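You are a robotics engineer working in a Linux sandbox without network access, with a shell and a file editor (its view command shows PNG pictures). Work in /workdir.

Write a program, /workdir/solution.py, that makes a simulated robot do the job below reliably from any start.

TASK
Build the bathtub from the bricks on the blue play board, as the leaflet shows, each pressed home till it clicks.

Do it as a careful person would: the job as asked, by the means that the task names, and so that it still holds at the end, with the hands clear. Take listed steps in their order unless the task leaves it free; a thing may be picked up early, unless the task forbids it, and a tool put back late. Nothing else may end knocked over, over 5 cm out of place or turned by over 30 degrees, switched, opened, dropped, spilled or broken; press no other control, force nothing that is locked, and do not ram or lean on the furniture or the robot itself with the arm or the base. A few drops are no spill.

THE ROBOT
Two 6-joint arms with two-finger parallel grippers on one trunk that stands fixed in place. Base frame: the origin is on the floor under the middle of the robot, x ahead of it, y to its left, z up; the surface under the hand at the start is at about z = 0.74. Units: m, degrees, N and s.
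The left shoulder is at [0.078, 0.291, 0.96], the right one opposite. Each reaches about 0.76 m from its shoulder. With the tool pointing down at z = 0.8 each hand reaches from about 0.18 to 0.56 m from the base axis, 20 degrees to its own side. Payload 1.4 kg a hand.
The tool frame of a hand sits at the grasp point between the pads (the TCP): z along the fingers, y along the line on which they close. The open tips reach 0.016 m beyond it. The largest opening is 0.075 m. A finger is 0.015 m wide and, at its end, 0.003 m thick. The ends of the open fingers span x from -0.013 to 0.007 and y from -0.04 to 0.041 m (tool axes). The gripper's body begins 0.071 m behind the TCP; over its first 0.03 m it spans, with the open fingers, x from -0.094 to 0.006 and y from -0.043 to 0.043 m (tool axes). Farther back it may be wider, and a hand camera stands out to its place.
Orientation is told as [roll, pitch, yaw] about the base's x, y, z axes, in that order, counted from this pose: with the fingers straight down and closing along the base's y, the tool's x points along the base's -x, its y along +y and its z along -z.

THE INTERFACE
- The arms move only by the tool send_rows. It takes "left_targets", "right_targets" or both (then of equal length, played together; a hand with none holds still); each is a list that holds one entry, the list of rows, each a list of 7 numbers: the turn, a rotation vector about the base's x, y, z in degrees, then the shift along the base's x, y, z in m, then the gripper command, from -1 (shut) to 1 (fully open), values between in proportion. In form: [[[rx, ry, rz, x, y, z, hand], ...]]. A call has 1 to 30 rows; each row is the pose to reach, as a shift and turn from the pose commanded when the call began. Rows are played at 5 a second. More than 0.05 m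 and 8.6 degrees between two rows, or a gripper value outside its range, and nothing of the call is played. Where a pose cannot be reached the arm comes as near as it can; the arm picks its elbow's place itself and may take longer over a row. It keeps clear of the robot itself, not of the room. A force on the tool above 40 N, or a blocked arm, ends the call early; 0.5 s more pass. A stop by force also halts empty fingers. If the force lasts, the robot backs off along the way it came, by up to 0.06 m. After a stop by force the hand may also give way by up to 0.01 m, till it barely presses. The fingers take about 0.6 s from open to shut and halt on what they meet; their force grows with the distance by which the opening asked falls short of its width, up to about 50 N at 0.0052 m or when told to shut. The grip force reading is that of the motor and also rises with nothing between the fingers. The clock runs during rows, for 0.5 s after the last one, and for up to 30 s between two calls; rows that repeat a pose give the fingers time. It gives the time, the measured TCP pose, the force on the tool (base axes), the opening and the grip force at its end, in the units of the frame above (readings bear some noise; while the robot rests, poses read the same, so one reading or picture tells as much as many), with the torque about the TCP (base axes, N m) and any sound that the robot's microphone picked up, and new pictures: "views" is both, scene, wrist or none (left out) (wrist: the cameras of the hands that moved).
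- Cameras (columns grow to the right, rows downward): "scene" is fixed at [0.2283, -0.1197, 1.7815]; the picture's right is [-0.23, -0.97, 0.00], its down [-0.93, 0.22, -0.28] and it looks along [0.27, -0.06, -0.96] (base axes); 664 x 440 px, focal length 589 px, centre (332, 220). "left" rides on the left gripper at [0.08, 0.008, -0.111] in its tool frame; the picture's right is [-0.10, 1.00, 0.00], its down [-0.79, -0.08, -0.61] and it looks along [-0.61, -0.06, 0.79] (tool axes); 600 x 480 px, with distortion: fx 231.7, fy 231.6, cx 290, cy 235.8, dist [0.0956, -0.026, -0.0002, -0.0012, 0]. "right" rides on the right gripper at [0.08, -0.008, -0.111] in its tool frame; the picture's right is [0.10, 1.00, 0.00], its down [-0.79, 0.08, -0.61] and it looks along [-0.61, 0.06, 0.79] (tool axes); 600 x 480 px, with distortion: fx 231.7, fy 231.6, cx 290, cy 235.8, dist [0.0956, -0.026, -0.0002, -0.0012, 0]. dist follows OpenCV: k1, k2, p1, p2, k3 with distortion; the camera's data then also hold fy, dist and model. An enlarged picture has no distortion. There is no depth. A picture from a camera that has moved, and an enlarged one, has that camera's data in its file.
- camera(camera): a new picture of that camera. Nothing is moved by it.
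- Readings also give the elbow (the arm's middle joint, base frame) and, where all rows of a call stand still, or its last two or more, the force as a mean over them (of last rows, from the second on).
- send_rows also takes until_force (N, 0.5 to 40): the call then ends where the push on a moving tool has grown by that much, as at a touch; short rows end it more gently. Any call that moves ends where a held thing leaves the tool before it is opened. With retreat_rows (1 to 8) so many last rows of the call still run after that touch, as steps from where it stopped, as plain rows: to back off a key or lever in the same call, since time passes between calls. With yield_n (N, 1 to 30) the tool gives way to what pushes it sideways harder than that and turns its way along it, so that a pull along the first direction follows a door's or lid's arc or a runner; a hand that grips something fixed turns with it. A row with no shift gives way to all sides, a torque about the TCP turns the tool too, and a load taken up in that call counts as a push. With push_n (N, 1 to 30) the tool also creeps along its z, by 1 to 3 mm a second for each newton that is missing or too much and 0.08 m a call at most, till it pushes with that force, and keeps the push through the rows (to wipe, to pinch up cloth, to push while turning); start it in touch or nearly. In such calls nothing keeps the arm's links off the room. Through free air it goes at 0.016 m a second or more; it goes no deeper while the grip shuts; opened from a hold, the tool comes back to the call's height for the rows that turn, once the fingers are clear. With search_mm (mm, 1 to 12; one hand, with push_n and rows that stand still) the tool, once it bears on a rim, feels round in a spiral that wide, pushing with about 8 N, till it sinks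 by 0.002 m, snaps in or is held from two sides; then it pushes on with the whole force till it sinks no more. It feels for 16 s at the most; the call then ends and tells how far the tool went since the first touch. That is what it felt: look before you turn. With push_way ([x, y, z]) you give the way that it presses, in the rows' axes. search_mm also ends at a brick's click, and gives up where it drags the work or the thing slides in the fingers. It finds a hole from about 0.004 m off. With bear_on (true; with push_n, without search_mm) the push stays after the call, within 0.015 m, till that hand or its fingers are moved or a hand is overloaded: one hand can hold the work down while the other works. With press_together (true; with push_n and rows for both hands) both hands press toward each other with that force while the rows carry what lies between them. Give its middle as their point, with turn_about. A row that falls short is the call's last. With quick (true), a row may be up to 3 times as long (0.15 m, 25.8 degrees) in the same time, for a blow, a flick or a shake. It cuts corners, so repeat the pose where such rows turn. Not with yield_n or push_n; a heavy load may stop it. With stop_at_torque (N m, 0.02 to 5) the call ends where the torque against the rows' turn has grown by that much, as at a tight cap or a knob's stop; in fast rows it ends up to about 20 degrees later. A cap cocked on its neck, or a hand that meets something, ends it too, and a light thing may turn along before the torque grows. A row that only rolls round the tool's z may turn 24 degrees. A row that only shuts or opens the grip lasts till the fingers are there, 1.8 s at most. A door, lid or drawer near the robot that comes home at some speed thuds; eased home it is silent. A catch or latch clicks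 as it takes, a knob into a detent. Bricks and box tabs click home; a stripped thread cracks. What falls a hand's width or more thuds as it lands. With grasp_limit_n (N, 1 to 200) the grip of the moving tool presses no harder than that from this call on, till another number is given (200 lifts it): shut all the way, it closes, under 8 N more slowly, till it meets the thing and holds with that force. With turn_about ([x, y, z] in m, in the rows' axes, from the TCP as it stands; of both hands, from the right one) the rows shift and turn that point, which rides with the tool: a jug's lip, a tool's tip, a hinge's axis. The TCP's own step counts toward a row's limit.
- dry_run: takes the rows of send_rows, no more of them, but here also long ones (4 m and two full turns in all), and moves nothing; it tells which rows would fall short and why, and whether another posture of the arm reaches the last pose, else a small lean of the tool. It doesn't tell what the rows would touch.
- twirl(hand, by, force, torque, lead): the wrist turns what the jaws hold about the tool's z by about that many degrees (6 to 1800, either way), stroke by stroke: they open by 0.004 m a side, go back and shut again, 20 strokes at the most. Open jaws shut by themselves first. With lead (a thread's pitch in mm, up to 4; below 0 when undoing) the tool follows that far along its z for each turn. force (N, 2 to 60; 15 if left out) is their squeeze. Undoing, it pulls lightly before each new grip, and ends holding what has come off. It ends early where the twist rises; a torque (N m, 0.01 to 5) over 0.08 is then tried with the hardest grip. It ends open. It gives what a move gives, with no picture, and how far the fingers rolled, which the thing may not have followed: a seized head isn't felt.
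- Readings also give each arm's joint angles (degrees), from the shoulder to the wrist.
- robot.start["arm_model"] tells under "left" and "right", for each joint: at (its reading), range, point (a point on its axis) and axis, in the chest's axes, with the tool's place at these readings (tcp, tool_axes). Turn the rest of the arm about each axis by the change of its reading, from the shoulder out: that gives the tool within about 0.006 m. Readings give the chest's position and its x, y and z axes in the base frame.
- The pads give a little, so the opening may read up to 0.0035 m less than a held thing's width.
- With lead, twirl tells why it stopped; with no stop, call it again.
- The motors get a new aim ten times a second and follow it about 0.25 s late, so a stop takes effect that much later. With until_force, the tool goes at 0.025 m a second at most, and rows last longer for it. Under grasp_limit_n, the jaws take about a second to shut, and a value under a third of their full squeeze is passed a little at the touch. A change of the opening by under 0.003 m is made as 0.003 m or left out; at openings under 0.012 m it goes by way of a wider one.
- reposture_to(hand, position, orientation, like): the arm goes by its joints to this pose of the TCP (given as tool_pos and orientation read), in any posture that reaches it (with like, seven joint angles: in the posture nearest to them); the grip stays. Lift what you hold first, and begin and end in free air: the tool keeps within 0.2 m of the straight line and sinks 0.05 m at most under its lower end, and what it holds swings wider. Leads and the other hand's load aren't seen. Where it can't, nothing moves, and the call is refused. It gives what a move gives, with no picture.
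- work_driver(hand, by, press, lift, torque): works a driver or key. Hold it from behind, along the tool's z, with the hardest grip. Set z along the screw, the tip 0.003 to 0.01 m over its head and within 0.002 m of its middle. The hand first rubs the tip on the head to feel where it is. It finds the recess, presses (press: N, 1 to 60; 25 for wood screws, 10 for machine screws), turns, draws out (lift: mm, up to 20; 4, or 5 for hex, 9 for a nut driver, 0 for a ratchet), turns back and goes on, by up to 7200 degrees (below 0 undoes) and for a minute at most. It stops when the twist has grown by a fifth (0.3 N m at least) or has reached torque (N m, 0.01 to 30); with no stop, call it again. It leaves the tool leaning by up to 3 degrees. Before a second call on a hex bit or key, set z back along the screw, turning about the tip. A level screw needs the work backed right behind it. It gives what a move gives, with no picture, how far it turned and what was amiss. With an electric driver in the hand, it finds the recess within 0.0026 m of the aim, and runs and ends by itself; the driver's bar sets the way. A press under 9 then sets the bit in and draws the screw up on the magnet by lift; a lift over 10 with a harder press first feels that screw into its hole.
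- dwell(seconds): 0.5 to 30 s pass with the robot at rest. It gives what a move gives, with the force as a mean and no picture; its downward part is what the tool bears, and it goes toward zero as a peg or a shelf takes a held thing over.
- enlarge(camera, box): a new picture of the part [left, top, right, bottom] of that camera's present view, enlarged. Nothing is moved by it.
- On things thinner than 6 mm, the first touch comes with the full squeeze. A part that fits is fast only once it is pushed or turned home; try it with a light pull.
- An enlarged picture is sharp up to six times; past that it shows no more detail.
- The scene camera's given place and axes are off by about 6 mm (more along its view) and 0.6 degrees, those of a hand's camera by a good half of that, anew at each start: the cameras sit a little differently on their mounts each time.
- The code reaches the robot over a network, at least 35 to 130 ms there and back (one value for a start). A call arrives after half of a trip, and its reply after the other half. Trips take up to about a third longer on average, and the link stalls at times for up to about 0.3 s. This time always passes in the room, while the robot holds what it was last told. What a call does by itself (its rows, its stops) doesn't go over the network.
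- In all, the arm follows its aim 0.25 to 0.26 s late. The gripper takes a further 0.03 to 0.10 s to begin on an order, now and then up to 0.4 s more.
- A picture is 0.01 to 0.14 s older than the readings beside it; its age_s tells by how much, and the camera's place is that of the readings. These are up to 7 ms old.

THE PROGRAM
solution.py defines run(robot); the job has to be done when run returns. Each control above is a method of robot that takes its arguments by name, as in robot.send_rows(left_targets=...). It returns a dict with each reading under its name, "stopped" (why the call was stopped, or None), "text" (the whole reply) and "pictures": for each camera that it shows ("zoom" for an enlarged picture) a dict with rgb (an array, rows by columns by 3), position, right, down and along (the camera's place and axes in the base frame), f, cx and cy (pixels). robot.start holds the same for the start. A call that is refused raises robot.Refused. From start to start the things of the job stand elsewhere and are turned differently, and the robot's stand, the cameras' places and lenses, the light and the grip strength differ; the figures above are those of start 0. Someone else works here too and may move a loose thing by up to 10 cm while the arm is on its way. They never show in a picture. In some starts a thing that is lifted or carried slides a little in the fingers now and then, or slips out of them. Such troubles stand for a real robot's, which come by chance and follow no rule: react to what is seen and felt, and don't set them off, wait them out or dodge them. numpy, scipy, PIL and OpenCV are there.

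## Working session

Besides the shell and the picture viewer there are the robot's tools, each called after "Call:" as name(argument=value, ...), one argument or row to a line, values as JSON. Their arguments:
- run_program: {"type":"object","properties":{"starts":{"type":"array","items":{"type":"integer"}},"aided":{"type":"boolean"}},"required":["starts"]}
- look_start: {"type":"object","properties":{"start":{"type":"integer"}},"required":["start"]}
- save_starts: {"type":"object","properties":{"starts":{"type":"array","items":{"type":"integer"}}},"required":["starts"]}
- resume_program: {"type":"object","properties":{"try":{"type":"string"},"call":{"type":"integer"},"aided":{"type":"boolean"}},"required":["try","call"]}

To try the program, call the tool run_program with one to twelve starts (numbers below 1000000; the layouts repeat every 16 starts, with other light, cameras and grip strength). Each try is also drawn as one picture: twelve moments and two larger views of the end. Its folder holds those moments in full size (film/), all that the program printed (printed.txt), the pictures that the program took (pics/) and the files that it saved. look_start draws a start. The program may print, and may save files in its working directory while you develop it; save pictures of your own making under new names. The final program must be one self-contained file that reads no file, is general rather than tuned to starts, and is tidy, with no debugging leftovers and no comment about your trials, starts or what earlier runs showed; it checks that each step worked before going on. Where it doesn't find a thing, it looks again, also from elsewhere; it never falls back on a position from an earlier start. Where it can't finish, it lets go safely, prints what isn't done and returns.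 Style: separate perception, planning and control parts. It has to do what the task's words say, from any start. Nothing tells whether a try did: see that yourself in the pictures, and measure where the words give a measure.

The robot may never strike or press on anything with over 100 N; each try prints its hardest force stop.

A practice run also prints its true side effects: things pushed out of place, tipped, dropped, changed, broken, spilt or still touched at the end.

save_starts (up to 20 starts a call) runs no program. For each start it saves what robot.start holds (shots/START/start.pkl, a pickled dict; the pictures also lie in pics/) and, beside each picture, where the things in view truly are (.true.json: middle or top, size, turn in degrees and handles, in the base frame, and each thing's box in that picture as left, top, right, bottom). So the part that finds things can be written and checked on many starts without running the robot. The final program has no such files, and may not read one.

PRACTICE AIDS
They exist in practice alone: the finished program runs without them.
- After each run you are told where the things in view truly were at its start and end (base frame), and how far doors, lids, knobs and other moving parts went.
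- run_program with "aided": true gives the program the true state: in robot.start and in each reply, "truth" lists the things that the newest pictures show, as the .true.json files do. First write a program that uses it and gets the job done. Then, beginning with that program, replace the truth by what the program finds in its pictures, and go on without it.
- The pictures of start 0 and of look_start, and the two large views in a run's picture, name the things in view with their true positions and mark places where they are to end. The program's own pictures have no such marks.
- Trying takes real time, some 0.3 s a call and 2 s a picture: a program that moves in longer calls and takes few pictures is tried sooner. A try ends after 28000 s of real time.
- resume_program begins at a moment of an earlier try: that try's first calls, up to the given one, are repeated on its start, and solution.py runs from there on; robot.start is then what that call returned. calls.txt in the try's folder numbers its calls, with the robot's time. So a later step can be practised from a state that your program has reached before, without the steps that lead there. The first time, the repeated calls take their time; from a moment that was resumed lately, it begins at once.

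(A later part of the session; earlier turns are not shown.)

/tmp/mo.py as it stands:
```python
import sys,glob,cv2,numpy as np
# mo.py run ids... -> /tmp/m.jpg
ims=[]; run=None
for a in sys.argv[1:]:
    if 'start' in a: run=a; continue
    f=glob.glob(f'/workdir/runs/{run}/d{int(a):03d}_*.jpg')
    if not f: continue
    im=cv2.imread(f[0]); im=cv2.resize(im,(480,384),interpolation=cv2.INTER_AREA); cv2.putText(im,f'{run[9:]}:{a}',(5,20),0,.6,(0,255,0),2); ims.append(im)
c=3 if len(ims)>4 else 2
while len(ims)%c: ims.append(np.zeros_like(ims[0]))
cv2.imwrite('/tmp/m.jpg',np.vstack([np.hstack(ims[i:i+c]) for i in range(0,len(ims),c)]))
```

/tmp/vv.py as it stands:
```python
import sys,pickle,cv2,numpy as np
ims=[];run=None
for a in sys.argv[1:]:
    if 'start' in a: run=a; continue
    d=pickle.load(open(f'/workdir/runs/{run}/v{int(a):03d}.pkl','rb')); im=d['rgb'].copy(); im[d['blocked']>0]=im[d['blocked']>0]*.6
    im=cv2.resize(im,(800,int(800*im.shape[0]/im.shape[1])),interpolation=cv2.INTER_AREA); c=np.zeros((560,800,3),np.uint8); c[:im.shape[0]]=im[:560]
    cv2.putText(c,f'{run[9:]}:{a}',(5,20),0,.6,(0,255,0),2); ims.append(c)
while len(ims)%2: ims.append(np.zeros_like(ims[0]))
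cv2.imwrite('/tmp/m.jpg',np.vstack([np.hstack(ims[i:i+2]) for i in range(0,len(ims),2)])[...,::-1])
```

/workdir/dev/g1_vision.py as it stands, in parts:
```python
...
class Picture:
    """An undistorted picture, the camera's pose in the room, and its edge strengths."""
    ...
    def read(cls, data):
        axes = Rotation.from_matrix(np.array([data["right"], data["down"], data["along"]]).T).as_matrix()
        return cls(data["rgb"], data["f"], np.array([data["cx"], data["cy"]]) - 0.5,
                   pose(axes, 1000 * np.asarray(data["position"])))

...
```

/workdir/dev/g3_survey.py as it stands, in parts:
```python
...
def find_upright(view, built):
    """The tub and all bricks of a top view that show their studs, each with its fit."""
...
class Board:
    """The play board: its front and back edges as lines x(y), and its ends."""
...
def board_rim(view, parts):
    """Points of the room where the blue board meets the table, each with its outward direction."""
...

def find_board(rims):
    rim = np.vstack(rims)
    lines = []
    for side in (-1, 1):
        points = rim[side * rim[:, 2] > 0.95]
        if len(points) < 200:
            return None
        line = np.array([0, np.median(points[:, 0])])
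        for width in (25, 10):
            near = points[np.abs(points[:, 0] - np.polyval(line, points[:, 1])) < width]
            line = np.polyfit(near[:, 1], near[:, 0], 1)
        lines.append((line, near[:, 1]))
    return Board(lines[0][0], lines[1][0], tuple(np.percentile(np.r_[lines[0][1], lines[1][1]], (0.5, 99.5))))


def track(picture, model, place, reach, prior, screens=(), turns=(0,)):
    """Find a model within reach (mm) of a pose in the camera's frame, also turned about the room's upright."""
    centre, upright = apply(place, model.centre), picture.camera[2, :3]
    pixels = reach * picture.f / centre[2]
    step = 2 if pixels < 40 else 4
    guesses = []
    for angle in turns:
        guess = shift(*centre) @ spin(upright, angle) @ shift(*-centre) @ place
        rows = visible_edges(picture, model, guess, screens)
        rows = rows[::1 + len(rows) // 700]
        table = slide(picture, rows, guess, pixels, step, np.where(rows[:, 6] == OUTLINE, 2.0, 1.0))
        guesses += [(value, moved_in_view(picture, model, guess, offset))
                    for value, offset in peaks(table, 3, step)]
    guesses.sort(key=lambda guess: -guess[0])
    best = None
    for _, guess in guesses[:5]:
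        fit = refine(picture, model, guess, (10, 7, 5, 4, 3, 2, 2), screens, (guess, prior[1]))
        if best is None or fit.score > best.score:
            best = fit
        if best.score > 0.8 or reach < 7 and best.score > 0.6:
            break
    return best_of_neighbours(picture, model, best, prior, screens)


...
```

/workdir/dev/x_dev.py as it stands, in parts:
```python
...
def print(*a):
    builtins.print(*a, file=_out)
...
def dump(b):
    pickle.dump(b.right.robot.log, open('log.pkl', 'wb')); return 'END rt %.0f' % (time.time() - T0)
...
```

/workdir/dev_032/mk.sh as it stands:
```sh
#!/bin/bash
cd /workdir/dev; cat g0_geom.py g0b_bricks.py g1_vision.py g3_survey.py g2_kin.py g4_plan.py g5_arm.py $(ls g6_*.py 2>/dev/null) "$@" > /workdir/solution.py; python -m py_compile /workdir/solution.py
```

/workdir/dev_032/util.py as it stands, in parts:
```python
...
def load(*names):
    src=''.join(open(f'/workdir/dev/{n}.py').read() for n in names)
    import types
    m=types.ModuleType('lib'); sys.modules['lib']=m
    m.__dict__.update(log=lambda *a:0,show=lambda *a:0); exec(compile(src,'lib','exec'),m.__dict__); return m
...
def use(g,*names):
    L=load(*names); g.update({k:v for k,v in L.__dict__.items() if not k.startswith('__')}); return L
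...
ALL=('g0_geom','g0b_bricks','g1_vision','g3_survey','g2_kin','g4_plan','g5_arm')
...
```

View /tmp/m.jpg

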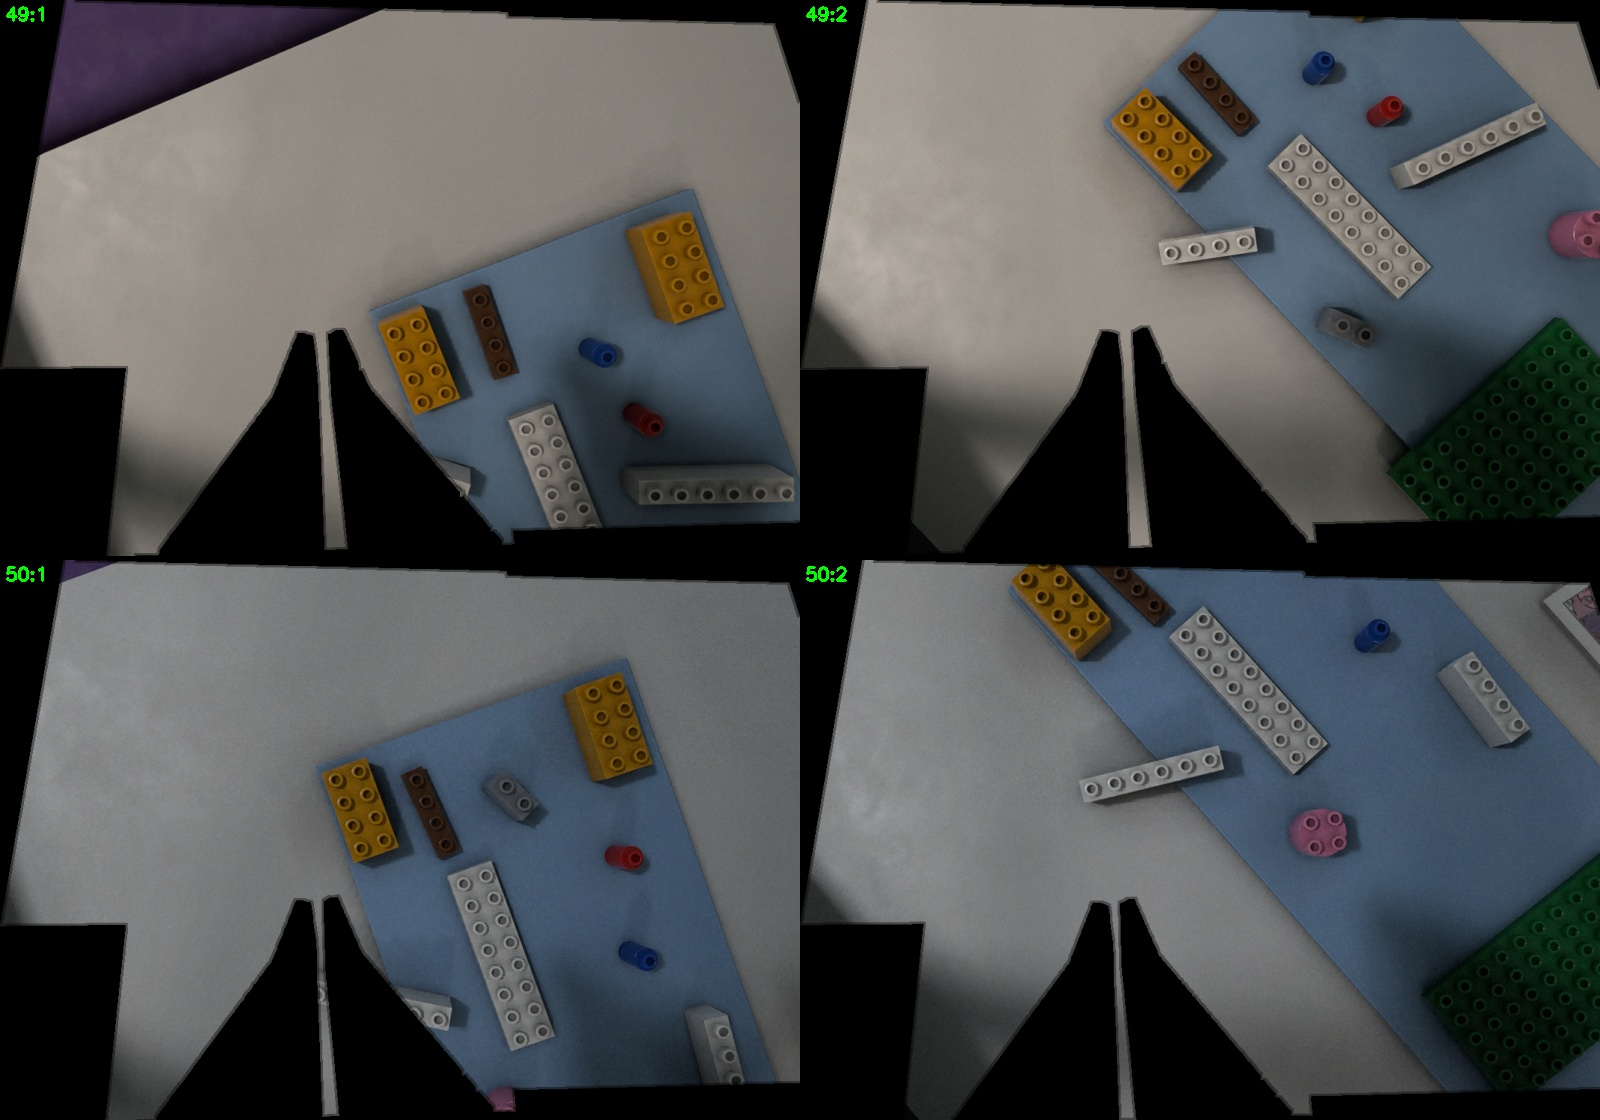

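```bash
cd /workdir/dev; cp -r /workdir/dev /workdir/dev_034; python - <<'E'
import re
s=open('g3_survey.py').read()
old=s[s.index("def find_board(rims):"):s.index("def track(picture")]
new='''def find_board(rims):
    """The board from points of its rim. Bricks may hide its long edges near the ends, so the short edges count too."""
    rim, lines, along = np.vstack(rims), [], []
    for side in (-1, 1):
        points = rim[side * rim[:, 2] > 0.95]
        if len(points) < 200:
            return None
        line = np.array([0, np.median(points[:, 0])])
        for width in (25, 10):
            near = points[np.abs(points[:, 0] - np.polyval(line, points[:, 1])) < width]
            line = np.polyfit(near[:, 1], near[:, 0], 1)
        lines.append(line)
        along.extend(near[:, 1])
    x, y, _, outward = rim.T
    ends, between = [], (x > np.polyval(lines[0], y)) & (x < np.polyval(lines[1], y))
    for side, end in zip((-1, 1), np.percentile(along, (0.5, 99.5))):
        edge = y[between & (side * outward > 0.95) & (np.abs(y - end - 60 * side) < 80)]
        ends.append(np.median(edge) if len(edge) > 100 else end)
    return Board(*lines, tuple(ends))


'''
s=s.replace(old,new)
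open('g3_survey.py','w').write(s)
E
cat util.py; cat > /tmp/tb.py <<'E'
import sys,pickle,glob
sys.path.insert(0,'/workdir/dev')
from util import *
use(globals(),*ALL)
log=lambda *a:None; show=lambda *a:None
for r in sorted(glob.glob('/workdir/runs/034_start*')):
    rims=[]
    for i in range(1,6):
        d=pickle.load(open(f'{r}/v{i:03d}.pkl','rb')); v=Picture(d['rgb'],d['f'],d['centre'],d['camera']); v.blocked=d['blocked']
        parts=list(find_upright(v,0)); rims.append(board_rim(v,parts))
    b=find_board(rims); print(r[-7:],np.round(b.ends),round(b.ends[1]-b.ends[0]))
    pickle.dump(rims,open('/tmp/rims_'+r[-2:]+'.pkl','wb'))
E
time python /tmp/tb.py
```

```text
import pickle,sys,glob,os
sys.path.insert(0,'/workdir/dev')
from mont import mont
def load(*names):
    src=''.join(open(f'/workdir/dev/{n}.py').read() for n in names)
    import types
    m=types.ModuleType('lib'); sys.modules['lib']=m
    m.__dict__.update(log=lambda *a:0,show=lambda *a:0); exec(compile(src,'lib','exec'),m.__dict__); return m
import cv2,numpy as np
def draw(pic,rows,place,sup=None,img=None,s=1,col=(255,255,0)):
    img=cv2.resize(pic.rgb,None,fx=s,fy=s,interpolation=cv2.INTER_CUBIC) if img is None else img
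    px=(pic.project(rows[:,:3]@place[:3,:3].T+place[:3,3])+.5)*s-.5
    for i,p in enumerate(px):
        if abs(p).max()>1e4: continue
        c=col if sup is None or sup[i]>.4 else (255,0,0)
        cv2.circle(img,tuple((p*16).round().astype(int)),10,c,-1,cv2.LINE_AA,4)
    return img
def use(g,*names):
    L=load(*names); g.update({k:v for k,v in L.__dict__.items() if not k.startswith('__')}); return L
np.set_printoptions(suppress=True,linewidth=200,precision=2)
import json
from PIL import Image
def rawpic(p):
    p=p[:-4] if p.endswith('.png') else p
    d=json.load(open(p+'.json')); d['rgb']=np.array(Image.open(p+'.png').convert('RGB')); return d
ALL=('g0_geom','g0b_bricks','g1_vision','g3_survey','g2_kin','g4_plan','g5_arm')
def names(g): return {'green base':g['BASE'],'yellow':g['FOOT'],'white two-by-eight':g['FLOOR'],'blue two':g['WATER'],'white one-by-six':g['SIDE'],'white one-by-four':g['END'],'pink':g['BATHER'],'brown':g['TRAY'],'purple':g['SOAP'],'grey one':g['PIPE'],'red':g['HOT'],'blue round':g['COLD'],'grey two':g['SPOUT']}
start48 [-629.  177.] 806
start49 [-622.  195.] 817
start50 [-534.  287.] 821
start51 [-527.  289.] 816
start52 [-638.  196.] 834
start53 [-527.  290.] 817
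start54 [-634.  174.] 808
start55 [-587.  244.] 832
start56 [-627.  185.] 812
start57 [-584.  234.] 818
start58 [-614.  205.] 819
start59 [-586.  228.] 814
real	1m18.158s
user	1m16.335s
sys	0m1.276s
```

```bash
cd /workdir/runs; sed -n 863,905p 034_start49/out.txt | cut -c1-200; sed -n 1162,1330p 034_start49/out.txt | cut -c1-170
```

```text
PICK brown 1x4 plate left at [521.31 143.75 743.2 ] tilt 0  tool z [ 0.  0. -1.] t 748.9
[303] fit brown 1x4 plate 0.88/0.82 284 
  sight moved [1.36 1.9  0.  ] yaw -0.5 E [  0.     0.   -10.34  -2.84   2.68   0.03]
[304] fit brown 1x4 plate 0.85/0.82 284 
  sight moved [ 0.37 -0.58  0.  ] yaw -0.0 E [ 0.    0.   -9.87 -2.76  2.61  0.03]
[305] fit brown 1x4 plate 0.86/0.82 284 
  sight moved [-0.52  0.18  0.  ] yaw 0.1 E [ 0.    0.   -7.81 -2.82  2.49  0.02]
  at [ 0.47  0.37 -1.21]
  shut w 14.7 of 15.4 from 39
  free 0.77 again 0.67 first 0.55
[306] held 0.67/0.57 slid [-1.42 -0.16 -0.05  0.04 -0.31 -0.03] w 14.7
  free 0.78 again 0.72 first 0.72
[307] held 0.72/0.64 slid [ 0.17  0.1  -0.23  0.    0.16  0.09] w 14.7
DOWN brown 1x4 plate [ 4.05 -2.08 -8.79  1.29  1.74 -0.47] t 766.0
[308] fit brown 1x4 plate 0.83/0.81 276 
  sight moved [ 0.4  -2.88  0.  ] yaw -0.3 E [ 0.    0.    0.91 -2.04  1.53  0.02]
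== call 619 cpu 75 rt 4812 
PICK brown 1x4 plate right at [391.77 -42.96 743.2 ] tilt 0  tool z [ 0. -0. -1.] t 684.2
[309] fit brown 1x4 plate 0.18/0.04 197 NOCOLOUR
[310] fit brown 1x4 plate 0.22/0.04 175 NOCOLOUR
Looking again, because the brown 1x4 plate is not where it was.
SETBACK call 623
[311] view gr2:83 br4:82 bl1:81 re1:79
survey missing []
== call 631 cpu 81 rt 4872 
PICK brown 1x4 plate left at [414.8   81.88 743.2 ] tilt 0  tool z [-0.  0. -1.] t 773.0
[312] fit brown 1x4 plate 0.51/0.51 32 NOCOLOUR
[313] fit brown 1x4 plate 0.44/0.44 32 
Looking again, because the brown 1x4 plate is not where it was.
SETBACK call 636
[314] view br4:83
survey missing []
== call 644 cpu 82 rt 4949 
PICK brown 1x4 plate left at [414.52  88.76 743.2 ] tilt 0  tool z [ 0.  0. -1.] t 813.4
[315] fit brown 1x4 plate 0.42/0.22 56 NOCOLOUR
[316] fit brown 1x4 plate 0.52/0.38 69 NOCOLOUR
Looking again, because the brown 1x4 plate is not where it was.
SETBACK call 649
[317] view br4:83
survey missing []
== call 657 cpu 83 rt 5020 
PICK brown 1x4 plate left at [414.26  87.54 743.2 ] tilt 0  tool z [ 0. -0. -1.] t 843.1
[318] fit brown 1x4 plate 0.48/0.36 66 NOCOLOUR
PICK blue 1x1 round brick left at [573.2 136.  749.6] tilt 0  tool z [ 0.18 -0.18 -0.97] t 1021.8
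[405] fit blue 1x1 round brick 0.34/0.34 25 NOCOLOUR
[406] fit blue 1x1 round brick 0.39/0.39 21 NOCOLOUR
Looking again, because the blue 1x1 round brick is not where it was.
SETBACK call 846
[407] view bl1:84
survey missing []
== call 853 cpu 106 rt 6043 
PICK blue 1x1 round brick left at [574.92 113.29 749.6 ] tilt 0  tool z [ 0.13 -0.22 -0.97] t 1186.9
[408] fit blue 1x1 round brick 0.21/0.21 27 NOCOLOUR
[409] fit blue 1x1 round brick 0.27/0.27 25 NOCOLOUR
Looking again, because the blue 1x1 round brick is not where it was.
SETBACK call 856
[410] view 
survey missing ['blue 1x1 round brick']
[411] view bl1:86 re1:83
survey missing []
== call 868 cpu 109 rt 6122 
PICK blue 1x1 round brick left at [635.65 112.2  749.6 ] tilt 0  tool z [ 0.35 -0.35 -0.87] t 1204.5
[412] fit blue 1x1 round brick 0.67/0.67 92 
  sight moved [ -2.01 -12.62   0.  ] yaw -0.0 E [ 0.    0.   -6.74 -1.82 -0.3  -0.02]
[413] fit blue 1x1 round brick 0.70/0.70 38 
  sight moved [ 1.38 -6.41  0.  ] yaw 0.0 E [ 0.    0.   -8.04 -1.67 -1.26 -0.04]
[414] fit blue 1x1 round brick 0.43/0.43 32 NOCOLOUR
[415] fit blue 1x1 round brick 0.77/0.77 18 NOCOLOUR
Looking again, because the blue 1x1 round brick is not where it was.
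SETBACK call 875
[416] view 
survey missing ['blue 1x1 round brick']
Looking again, because the left arm stopped in row 5 (left hand): the force on the tool passed its limit at 40 N (the readings are from after the stop).
SETBACK call 883
[417] view 
survey missing ['blue 1x1 round brick']
[418] view bl1:84 re1:83
survey missing []
== call 900 cpu 114 rt 6294 
PICK blue 1x1 round brick left at [647.78  88.69 756.6 ] tilt 0  tool z [ 0.5  -0.29 -0.82] t 1258.9
[419] fit blue 1x1 round brick 0.80/0.80 94 
  sight moved [-4.97 -2.97  0.  ] yaw 0.1 E [ 0.    0.   -3.27 -0.55 -0.03  0.02]
[420] fit red 1x1 round brick 0.78/0.78 94 
  neighbour moved [0.4  1.17 0.91]
[421] fit blue 1x1 round brick 0.66/0.66 94 
  sight moved [-2.91 -2.72  0.  ] yaw -0.0 E [ 0.    0.   -3.85 -0.61 -0.91  0.02]
[422] fit blue 1x1 round brick 0.68/0.68 94 
  sight moved [-1.07 -1.3   0.  ] yaw -0.0 E [ 0.    0.   -3.49 -0.81 -1.59  0.02]
  at [ 0.72  0.76 -0.71]
  shut w 14.7 of 15.4 from 39
  free 0.70 again 0.70 first 0.69
[423] held 0.69/0.69 slid [-0.13 -0.12 -0.05  0.04  0.17 -0.03] w 14.7
  free 0.77 again 0.71 first 0.71
[424] held 0.71/0.71 slid [-0.54  0.08  0.13 -0.05 -1.61  0.03] w 14.4
DOWN blue 1x1 round brick [ 5.17 -5.89  1.19 -1.36 -1.06  0.05] t 1278.0
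[425] fit blue 1x1 round brick 0.69/0.69 92 NOCOLOUR
[426] fit blue 1x1 round brick 0.74/0.74 92 
  sight moved [3.88 3.33 0.  ] yaw -0.0 E [ 0.    0.   -5.82 -0.3  -0.34  0.02]
== call 918 cpu 115 rt 6351 
PICK blue 1x1 round brick right at [396.36 -65.26 749.6 ] tilt 0  tool z [-0.  0. -1.] t 1253.3
[427] fit blue 1x1 round brick 0.71/0.71 80 
  sight moved [-3.37 17.07  0.  ] yaw -1.1 E [ 0.    0.   -2.23  1.89  3.82  0.04]
[428] fit blue 1x1 round brick 0.73/0.73 99 
  sight moved [1.31 1.4  0.  ] yaw 0.0 E [ 0.    0.   -1.61  1.94  3.55  0.05]
[429] fit blue 1x1 round brick 0.67/0.67 99 
  sight moved [ 0.23 -0.16 -0.  ] yaw 0.0 E [ 0.    0.   -2.28  1.45  3.93  0.03]
  at [-0.58  0.67  0.22]
  shut w 14.7 of 15.4 from 39
  free 0.68 again 0.60 first 0.35
[430] held 0.60/0.60 slid [-1.93 -0.01 -0.04  0.02  1.03  0.  ] w 14.7
SET blue 1x1 round brick
[431] fit green 6x10 plate 0.32/0.06 1810 
[432] fit green 6x10 plate 0.34/0.18 1990 
Looking again, because the green 6x10 plate is not where it was.
SETBACK call 931
  free 0.74 again 0.68 first 0.68
[433] held 0.68/0.68 slid [ 0.14  0.09 -0.12  0.02  0.32 -0.  ] w 14.7
DOWN blue 1x1 round brick [-3.07  1.08 -5.55  0.44  0.78  0.09] t 1311.7
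[434] fit blue 1x1 round brick 0.77/0.77 99 
  sight moved [-1.56  0.43 -0.  ] yaw 0.0 E [0.   0.   1.02 2.8  3.05 0.09]
[435] view gr60:77 bl1:80
survey missing []
== call 948 cpu 123 rt 6449 
PICK blue 1x1 round brick right at [ 395.45 -301.93  749.6 ] tilt 0  tool z [-0.  0. -1.] t 1322.0
[436] fit blue 1x1 round brick 0.81/0.81 98 
  sight moved [ -7.31 -10.34   0.  ] yaw 0.0 E [0.   0.   0.7  2.23 3.38 0.07]
[437] fit blue 1x1 round brick 0.74/0.74 99 
  sight moved [-0.81  0.13  0.  ] yaw 0.0 E [0.   0.   1.12 2.76 3.11 0.09]
[438] fit blue 1x1 round brick 0.68/0.68 99 
  sight moved [ 0.48  0.9  -0.  ] yaw -0.0 E [0.   0.   1.16 2.51 3.09 0.09]
  at [ 1.86  0.07 -0.3 ]
[439] fit blue 1x1 round brick 0.68/0.68 99 
  sight moved [-0.96  0.33  0.  ] yaw -0.0 E [0.   0.   0.86 2.48 2.87 0.09]
  at [ 2.16  0.04 -0.17]
[440] fit blue 1x1 round brick 0.69/0.69 99 
  sight moved [0.4 0.  0. ] yaw -0.0 E [0.   0.   0.92 2.51 3.   0.09]
  at [ 2.13  0.04 -0.17]
  shut w 14.7 of 15.4 from 39
  free 0.70 again 0.70 first 0.71
[441] held 0.71/0.71 slid [-0.17  0.02 -0.   -0.04 -0.24 -0.  ] w 14.7
SET blue 1x1 round brick
[442] fit green 6x10 plate 0.29/0.10 1672 
[443] fit green 6x10 plate 0.32/0.09 2037 
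Looking again, because the green 6x10 plate is not where it was.
SETBACK call 964
  free 0.72 again 0.70 first 0.69
[444] held 0.69/0.69 slid [-0.15 -0.08 -0.1  -0.07 -0.56 -0.  ] w 14.7
DOWN blue 1x1 round brick [-1.13  1.12  0.78  0.19  0.41 -0.21] t 1359.7
[445] fit blue 1x1 round brick 0.80/0.80 99 
  sight moved [-0.5  -0.26  0.  ] yaw 0.0 E [0.   0.   0.05 2.54 3.12 0.09]
[446] view gr60:75 bl1:78
survey missing []
== call 980 cpu 135 rt 6570 
PICK blue 1x1 round brick right at [ 393.46 -256.32  749.6 ] tilt 0  tool z [-0.  0. -1.] t 1368.5
[447] fit blue 1x1 round brick 0.82/0.82 99 
  sight moved [-3.84 -7.45  0.  ] yaw 0.0 E [0.   0.   0.5  2.52 3.28 0.08]
[448] fit blue 1x1 round brick 0.75/0.75 99 
  sight moved [-0.37 -0.49 -0.  ] yaw -0.0 E [0.   0.   0.66 2.68 3.19 0.09]
[449] fit blue 1x1 round brick 0.68/0.68 99 
  sight moved [-0.5   0.28  0.  ] yaw -0.0 E [0.   0.   1.04 2.51 2.99 0.09]
  at [ 0.06  0.95 -0.28]
  shut w 14.7 of 15.4 from 39
  free 0.64 again 0.65 first 0.65
[450] held 0.65/0.65 slid [ 1.41 -0.05  0.    0.01  0.5   0.  ] w 14.7
SET blue 1x1 round brick
[451] fit green 6x10 plate 0.26/0.11 1991 
[452] fit green 6x10 plate 0.46/0.08 1991 
Looking again, because the green 6x10 plate is not where it was.
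SETBACK call 992
  free 0.71 again 0.73 first 0.73
[453] held 0.73/0.73 slid [-0.07  0.07 -0.04 -0.   -0.22  0.  ] w 14.7
DOWN blue 1x1 round brick [-3.25 -0.53  0.47  0.16  1.02 -0.12] t 1407.3
[454] fit blue 1x1 round brick 0.79/0.79 99 
  sight moved [-1.89 -0.01  0.  ] yaw 0.0 E [0.   0.   0.18 2.45 2.98 0.09]
[455] view gr60:75 bl1:76
survey missing []
== call 1008 cpu 146 rt 6706 
PICK blue 1x1 round brick right at [ 389.98 -256.09  749.6 ] tilt 0  tool z [-0.  0. -1.] t 1416.4
[456] fit blue 1x1 round brick 0.80/0.80 99 
  sight moved [-3.81 -7.54  0.  ] yaw 0.0 E [0.   0.   0.63 2.24 3.32 0.08]
[457] fit blue 1x1 round brick 0.74/0.74 99 
  sight moved [-0.21 -0.23  0.  ] yaw 0.0 E [0.   0.   0.23 2.5  3.24 0.09]
[458] fit blue 1x1 round brick 0.70/0.70 99 
  sight moved [-0.05 -0.07  0.  ] yaw -0.1 E [ 0.    0.   -0.31  1.96  3.5   0.07]
  at [1.06 1.53 0.62]
  shut w 14.7 of 15.4 from 39
  free 0.63 again 0.62 first 0.33
[459] held 0.62/0.62 slid [ 2.17 -0.28  0.03  0.12  0.78  0.  ] w 14.7
SET blue 1x1 round brick
  HEARD pop None
[460] fit green 6x10 plate 0.30/0.07 1626 
[461] fit green 6x10 plate 0.45/0.10 1924 
Looking again, because the green 6x10 plate is not where it was.
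SETBACK call 1020
  free 0.68 again 0.63 first 0.64
[462] held 0.64/0.64 slid [ 0.08  0.23 -0.18 -0.05  0.32 -0.  ] w 14.7
DOWN blue 1x1 round brick [-5.54  0.42  0.46  0.18  1.45  0.05] t 1453.4
[463] fit blue 1x1 round brick 0.78/0.78 99 
  sight moved [-1.62  0.06  0.  ] yaw -0.0 E [ 0.    0.   -0.01  2.19  3.2   0.08]
[464] view gr60:75 bl1:76
survey missing []
== call 1036 cpu 157 rt 6816 
PICK blue 1x1 round brick right at [ 387.53 -255.17  749.6 ] tilt 0  tool z [-0.  0. -1.] t 1462.7
[465] fit blue 1x1 round brick 0.78/0.78 99 
  sight moved [-6.77 -6.51  0.  ] yaw -0.0 E [0.   0.   0.25 2.57 3.29 0.09]
[466] fit blue 1x1 round brick 0.75/0.75 99 
  sight moved [-0.24 -0.47  0.  ] yaw 0.0 E [0.   0.   0.51 2.7  3.37 0.09]
[467] fit blue 1x1 round brick 0.73/0.73 99 
  sight moved [-0.13  0.97  0.  ] yaw 0.0 E [0.   0.   0.55 2.86 3.02 0.1 ]
  at [ 0.72 -1.2   0.67]
  shut w 14.7 of 15.4 from 39
  free 0.66 again 0.66 first 0.70
```

```bash
cd /workdir/runs; python /tmp/mo.py 034_start49 308 309 312 315 405 408 412 414 425 431 442 460; cp /tmp/m.jpg /tmp/m1.jpg; python /tmp/vv.py 034_start49 311 407 435 446
```

```text
(no output)
```

View /tmp/m1.jpg

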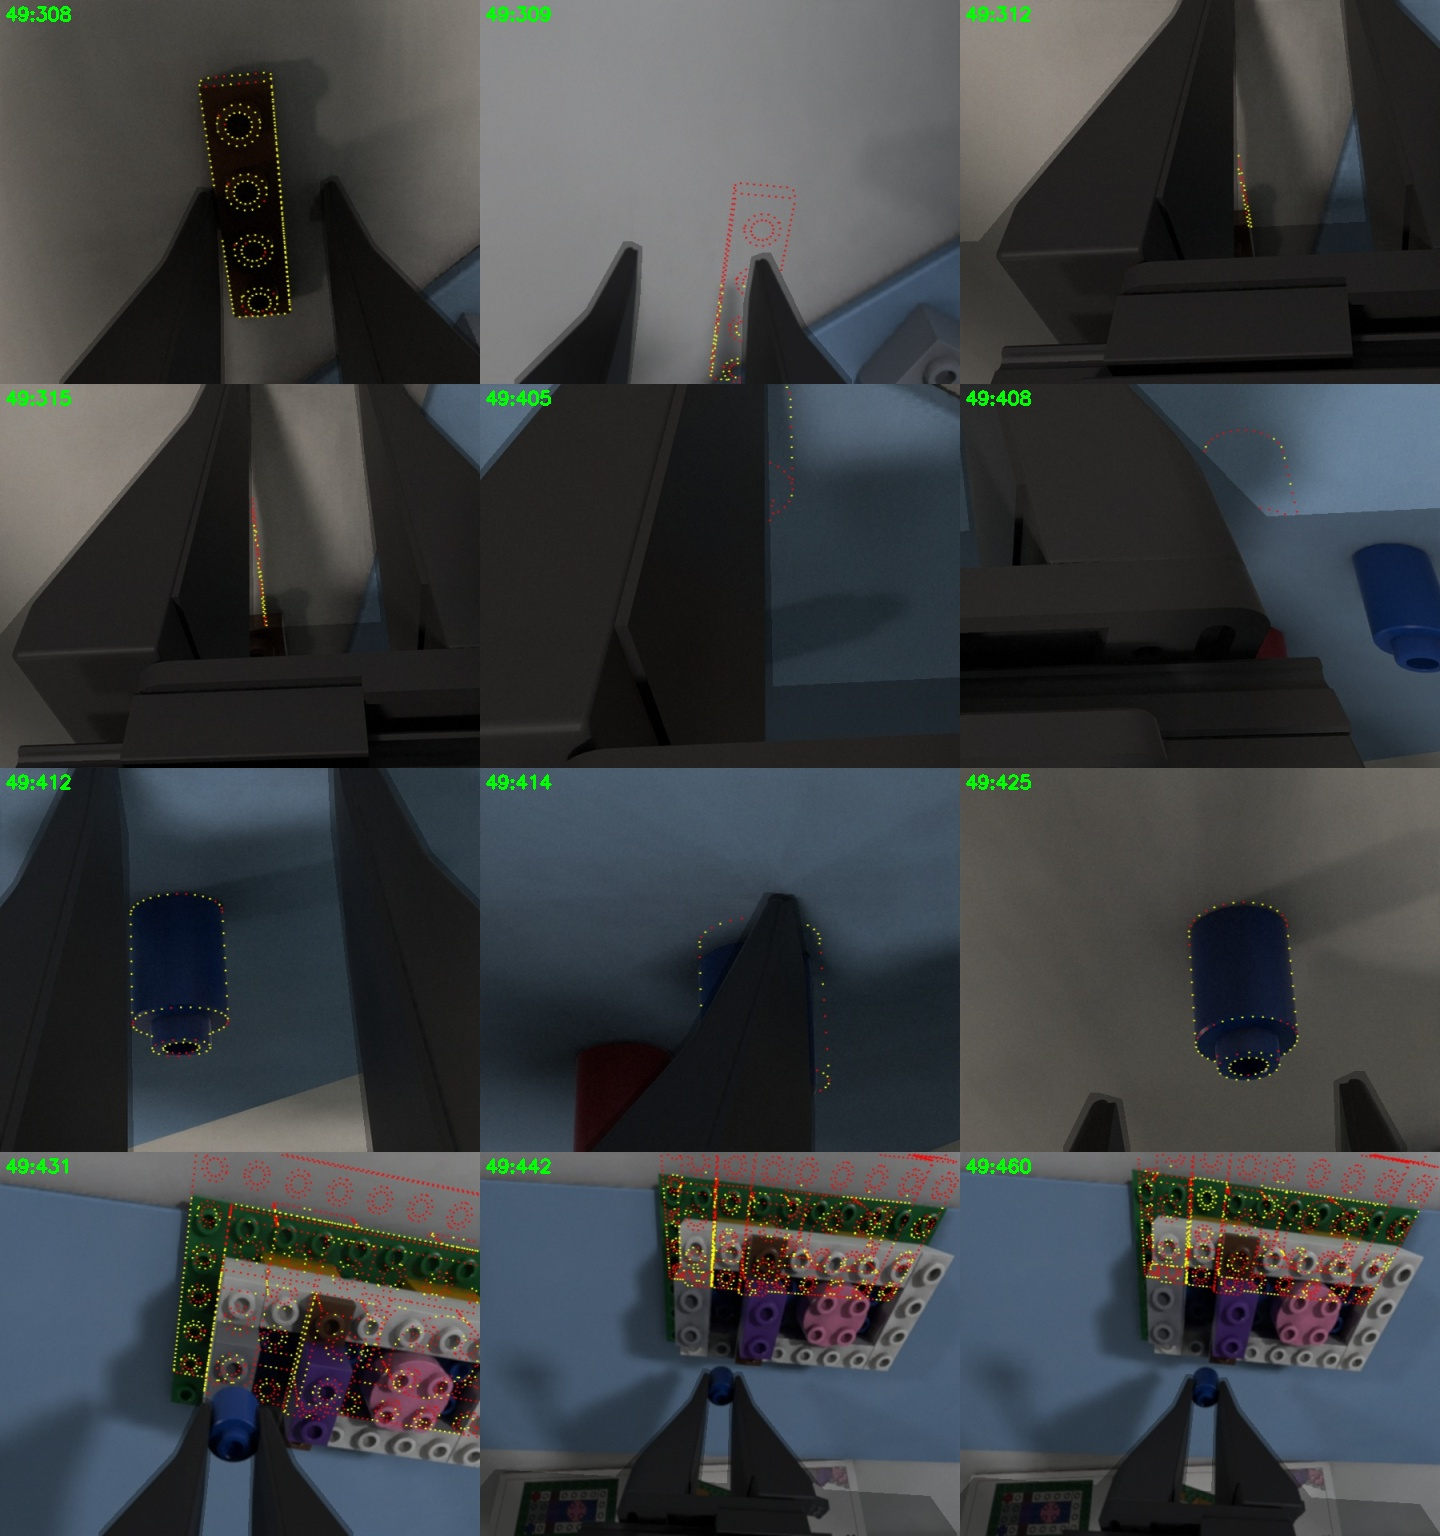

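View /tmp/m.jpg

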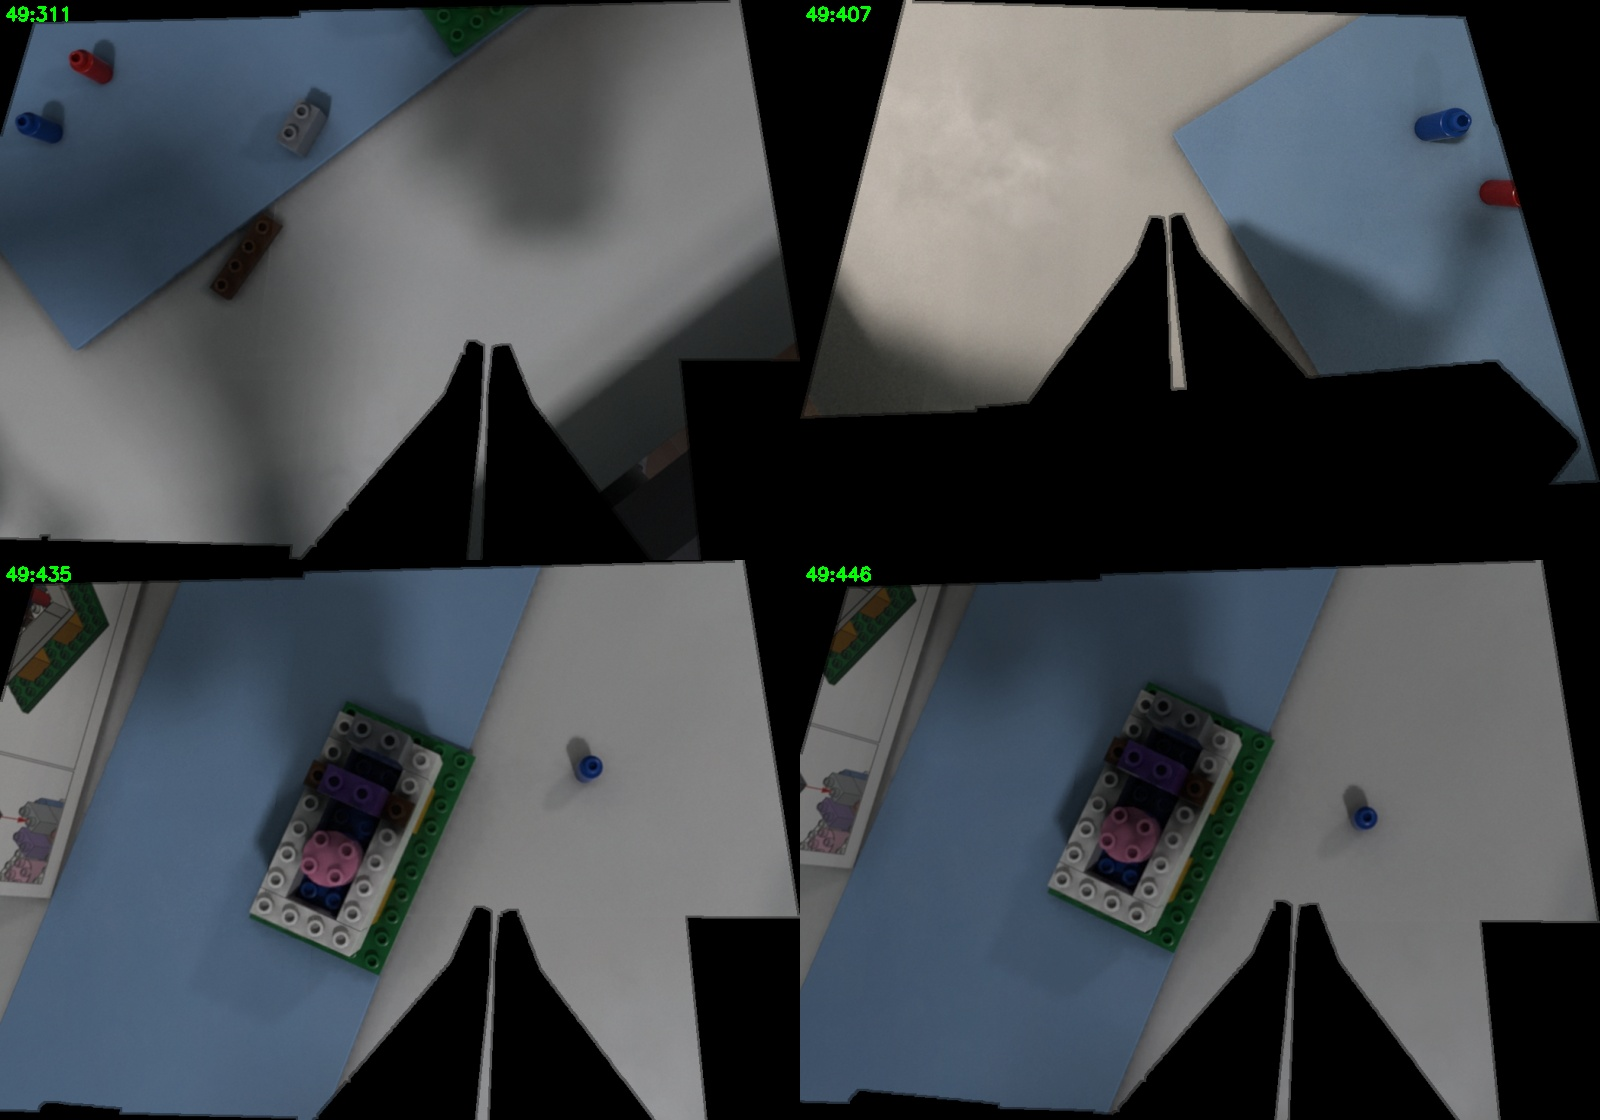

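```bash
cd /workdir/runs; cat /tmp/b/t6.py; python /tmp/b/t6.py 034_start49 | tail -60; python - <<'E'
import pickle,numpy as np
np.set_printoptions(suppress=True,precision=2)
for n in (1008,1036,1170):
    d=pickle.load(open(f'/workdir/runs/034_start49/s{n:04d}.pkl','rb')); p=d['tub']['place']; print(p[:3,3],np.degrees(np.arctan2(p[1,0],p[0,0])), d['arms'][0]['error'])
E
```

```text
import sys; sys.path.insert(0,'/workdir/dev')
from util import *
L=use(globals(),*ALL)
run=sys.argv[1]; side='right'
st=pickle.load(open(f'/workdir/runs/{run}/start.pkl','rb')); log=pickle.load(open(f'/workdir/runs/{run}/log.pkl','rb'))
K=Kinematics(st['arm_model'][side],1000*np.array(st['chest position'])); cmd=read_pose(st,side); W=[]; M=[]
for i,(n,kw,r) in enumerate(log):
    if n=='reposture_to' and kw['hand']==side:
        print(i,'reposture',difference(read_pose(r,side),cmd)[:3],r['text'][:100].replace('\n',' ')); cmd=pose(Rotation.from_euler("xyz", kw['orientation'], degrees=True).as_matrix()@POINTING_DOWN,1000*np.array(kw['position']))
    if n=='send_rows' and side+'_targets' in kw:
        row=np.array(kw[side+'_targets'][0][-1]); cmd=nudged(cmd,np.r_[1000*row[3:6],row[:3]])
        q=np.delete(r[side+'_joint angles'],2)
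        if r['stopped']: print(i,r['stopped'][:150]); cmd=read_pose(r,side); continue
        extra=[l for l in r['text'].split('\n') if ':' not in l[:22]]
        if 'short' in r['text'] or 'could' in r['text']: print(i,r['text'][:200].replace('\n',' '))
        W.append(K.solve(cmd)[0]-q); M.append(difference(K.forward(q),read_pose(r,side)))
        if len(W)==40: print(i,'cmd-q',np.median(W,0),'model',np.mean(M,0)[:3]); W=[]; M=[]
0 reposture [0.1 0.1 0. ] time: 0.8 left_tool_pos: [0.3041, 0.1407, 0.9631] left_orientation: [0.1, -0.5, -0.3] left_ft_force:
93 stopped in row 8 (right hand): the arm was blocked; the commanded pose is now the measured one
100 stopped in row 6 (right hand): the arm was blocked; the commanded pose is now the measured one
109 reposture [ -6.2   -0.72 -23.09] time: 146.2 left_tool_pos: [0.3133, 0.3923, 0.9337] left_orientation: [2.8, -1.1, 19.7] left_ft_forc
136 cmd-q [-0.    0.05 -0.03 -0.   -0.   -0.  ] model [-0.01 -0.02  0.04]
229 cmd-q [-0.    0.69 -0.02 -0.07 -0.   -0.  ] model [ 0.03 -0.11  0.05]
296 cmd-q [-0.03  0.41 -0.   -0.01 -0.   -0.  ] model [-0.07 -0.01 -0.09]
387 cmd-q [ 0.08  0.41  0.01 -0.17 -0.   -0.  ] model [-0.02 -0.06  0.04]
461 cmd-q [-0.    0.3  -0.17  0.09 -0.03 -0.  ] model [-0.03 -0.04  0.05]
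528 cmd-q [-0.01  0.41 -0.05 -0.08 -0.   -0.  ] model [ 0.08 -0.04  0.08]
722 cmd-q [-0.   -0.14  0.11 -0.04  0.04 -0.  ] model [-0.   -0.01  0.  ]
798 cmd-q [-0.03  0.54 -0.18  0.   -0.   -0.  ] model [-0.04 -0.05 -0.05]
935 cmd-q [-0.05  0.11  0.   -0.3   0.   -0.  ] model [0.08 0.06 0.02]
1002 cmd-q [-0.    0.02 -0.   -0.32  0.1  -0.  ] model [ 0.01 -0.02  0.06]
1071 cmd-q [-0.04  0.11  0.03 -0.55  0.1  -0.  ] model [ 0.03 -0.01  0.01]
1142 cmd-q [-0.08  0.05  0.1  -0.43  0.   -0.  ] model [ 0.01 -0.01  0.02]
[ 521.12 -204.89  747.  ] -92.76784690018805 [ 0.    0.   -5.11  1.15  2.24  0.07]
[ 520.9  -204.99  747.  ] -92.73255972226417 [ 0.    0.   -4.89  1.2   2.2   0.07]
[ 521.75 -204.99  747.  ] -92.72171098490867 [ 0.    0.   -5.49  1.24  2.29  0.08]
```

```bash
cd /workdir/dev; cat replay.py; cat /tmp/b/t7.py; python /tmp/b/t7.py 034_start49 1008 1022; ls /workdir/runs/034_start49/pics | tail -5; ls /workdir/runs/034_start49/pics | wc -l
```

```text
# replay.py RUN [built] : re-run the run's own solution on its recorded replies from a frozen state, dump the inputs of gauges
import sys,os,pickle,glob,json,types,numpy as np
from PIL import Image
run=sys.argv[1]; B0=int(sys.argv[2]); D=f'/workdir/runs/{run}'; W=f'/tmp/rp/{run}'; os.makedirs(W,exist_ok=True); os.chdir(W)
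if os.path.exists('out.txt'): os.remove('out.txt')
m=types.ModuleType('sol'); sys.modules['sol']=m; exec(compile(open(D+'/solution.py').read(),'sol','exec'),m.__dict__)
L=pickle.load(open(D+'/log.pkl','rb'))
S=[f for f in sorted(glob.glob(D+'/s[0-9]*.pkl')) if pickle.load(open(f,'rb'))['built']>=B0][0]; i0=int(S[-8:-4])
PICS=sorted(glob.glob(D+'/pics/*_zoom.json'),key=lambda p:int(os.path.basename(p).split('_')[0]))
PICS=PICS[sum(n=='enlarge' for n,_,_ in L[:i0]):]
class End(BaseException): pass
class Fake:
    Refused=KeyError
    def __init__(s): s.i=i0; s.last=None; s.log=[]
    def __getattr__(s,n):
        def f(**kw):
            if s.i>=len(L) or L[s.i][0]!=n: raise End
            r=dict(L[s.i][2]); s.i+=1
            if n=='enlarge':
                p=PICS.pop(0)[:-5]; d=json.load(open(p+'.json')); d['rgb']=np.array(Image.open(p+'.png').convert('RGB')); r['pictures']={'zoom':d}; s.last=p
            return r
        return f
fake=Fake(); out=[]; b=m.thaw(fake,S)
m.show=m.keep=m.freeze=lambda *a: None
B=m.Builder; g0,r0,p0,h0,k0=B.gauge,B.recover,B.press,B.sight_held,B.pick; st=dict(first=True,seq=0,act=None)
def recover(b):
    if st.pop('first',0): return
    if b.held is None and not b.scene.known(m.BASE): raise End
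    r0(b)
def pick(b,a,part,grasp):
    r=k0(b,a,part,grasp)
    if r: st.update(seq=st['seq']+1,hold0=b.held.hold.copy(),act=None,pickpic=fake.last)
    return r
def press(b,step,reading,count): st['act']='regrip' if count>3 and count%2==0 else 'press'; p0(b,step,reading,count)
def held(b,picture,reach): st['cam']=picture.camera.copy(); return h0(b,picture,reach)
def gauge(b,step,reach):
    a=b.right; r=g0(b,step,reach)
    out.append(dict(run=run,seq=st['seq'],step=m.LEAFLET.index(step),reach=reach,tub=b.scene.tub.place.copy(),tic=a.tool_in_camera.copy(),width=a.width,clicks=a.clicks*(reach<20),hold0=st['hold0'],pickpic=st['pickpic'],
        hold=b.held.hold.copy(),shut=b.held.grasp.shut.copy(),by_studs=b.held.grasp.by_studs,cam=st['cam'],pic=fake.last,act=st['act'],error=r.error.copy(),h=r.centred_height)); st['act']=None
    return r
B.gauge,B.recover,B.press,B.sight_held,B.pick=gauge,recover,press,held,pick
try: b.build()
except (End,m.Defeat): pass
pickle.dump(out,open(f'/tmp/rp/{run}.pkl','wb')); print(run,fake.i,len(L),len(out))
import sys; sys.path.insert(0,'/workdir/dev')
from util import *
log=pickle.load(open(f'/workdir/runs/{sys.argv[1]}/log.pkl','rb')); side=sys.argv[4] if len(sys.argv)>4 else 'right'
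for i in range(int(sys.argv[2]),int(sys.argv[3])):
    n,kw,r=log[i]
    if n=='enlarge': continue
    rows=kw.get(side+'_targets',[[None]])[0]
    extra=[l for l in r['text'].split('\n') if not l.startswith(('left_','right_','time','chest'))]
    print(i,n,len(rows),np.array(rows[-1])*[1,1,1,1e3,1e3,1e3,1] if rows[-1] else {k:v for k,v in kw.items() if k in('position','orientation')},'->',1000*np.array(r[side+'_tool_pos']),r[side+'_orientation'],r[side+'_ft_force'],' | '.join(extra)[:330])
1008 send_rows 20 [  26.27  -13.37  -90.85  -35.04  -71.7  -143.53   -0.27] -> [ 389.6 -255.2  813.1] [-1.4, -1.1, 14.8] [0.0, 0.1, -0.2] right joints allow a turn about the tool's z of: [130.0, -110.0] | stops so far: 3, the hardest at 40 N
1010 send_rows 5 [ -1.53  -1.23   1.21  -3.93  -9.98 -23.74   0.05] -> [ 387.3 -262.3  790.2] [-2.6, -2.4, 15.4] [0.1, 0.4, 0.0] right joints allow a turn about the tool's z of: [130.0, -110.0] | stops so far: 3, the hardest at 40 N
1012 send_rows 5 [ -0.19  -0.07  -1.1   -0.94   1.43 -21.46   0.05] -> [ 386.1 -261.7  768.4] [-2.6, -2.5, 14.8] [-0.1, -0.1, -0.7] right joints allow a turn about the tool's z of: [130.0, -110.0] | stops so far: 3, the hardest at 40 N
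1014 send_rows 3 [ 0.55 -0.04  0.58  2.06  1.9   4.93 -1.  ] -> [ 383.6 -262.   768. ] [-2.5, -1.9, 14.8] [-0.9, -0.6, 0.0] right joints allow a turn about the tool's z of: [130.0, -110.0] | stops so far: 3, the hardest at 40 N
1016 send_rows 4 [ 0.07  0.23  0.1   0.42  0.96 30.42 -1.  ] -> [ 382.  -262.2  793. ] [-2.3, -0.8, 14.9] [0.1, -0.7, -1.9] right joints allow a turn about the tool's z of: [130.0, -110.0] | stops so far: 3, the hardest at 40 N
1017 send_rows 18 [  1.28  -0.02 -18.4  152.94  -1.02  65.18  -1.  ] -> [ 586.6 -256.3  870.8] [0.3, -14.3, -2.9] [-3.7, -0.2, -1.3] right joints allow a turn about the tool's z of: [110.0, 0.0] | heard: pop | stops so far: 3, the hardest at 40 N
1020 send_rows 3 [  0.77 -11.87   0.83  46.98   5.56   6.61  -1.  ] -> [ 559.7 -258.1  824.1] [-0.9, -5.1, -2.7] [-7.0, 0.5, -1.5] right joints allow a turn about the tool's z of: [20.0, -130.0] | stops so far: 3, the hardest at 40 N
1021 send_rows 5 [ -0.7    8.59   0.1  -31.23  -1.65 -15.57  -1.  ] -> [ 574.4 -255.6  851.7] [-0.2, -10.0, -2.7] [0.0, -0.3, -1.0] right joints allow a turn about the tool's z of: [110.0, 0.0] | stops so far: 3, the hardest at 40 N
990_zoom.png
991_zoom.json
991_zoom.png
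995_zoom.json
995_zoom.png
1028
```

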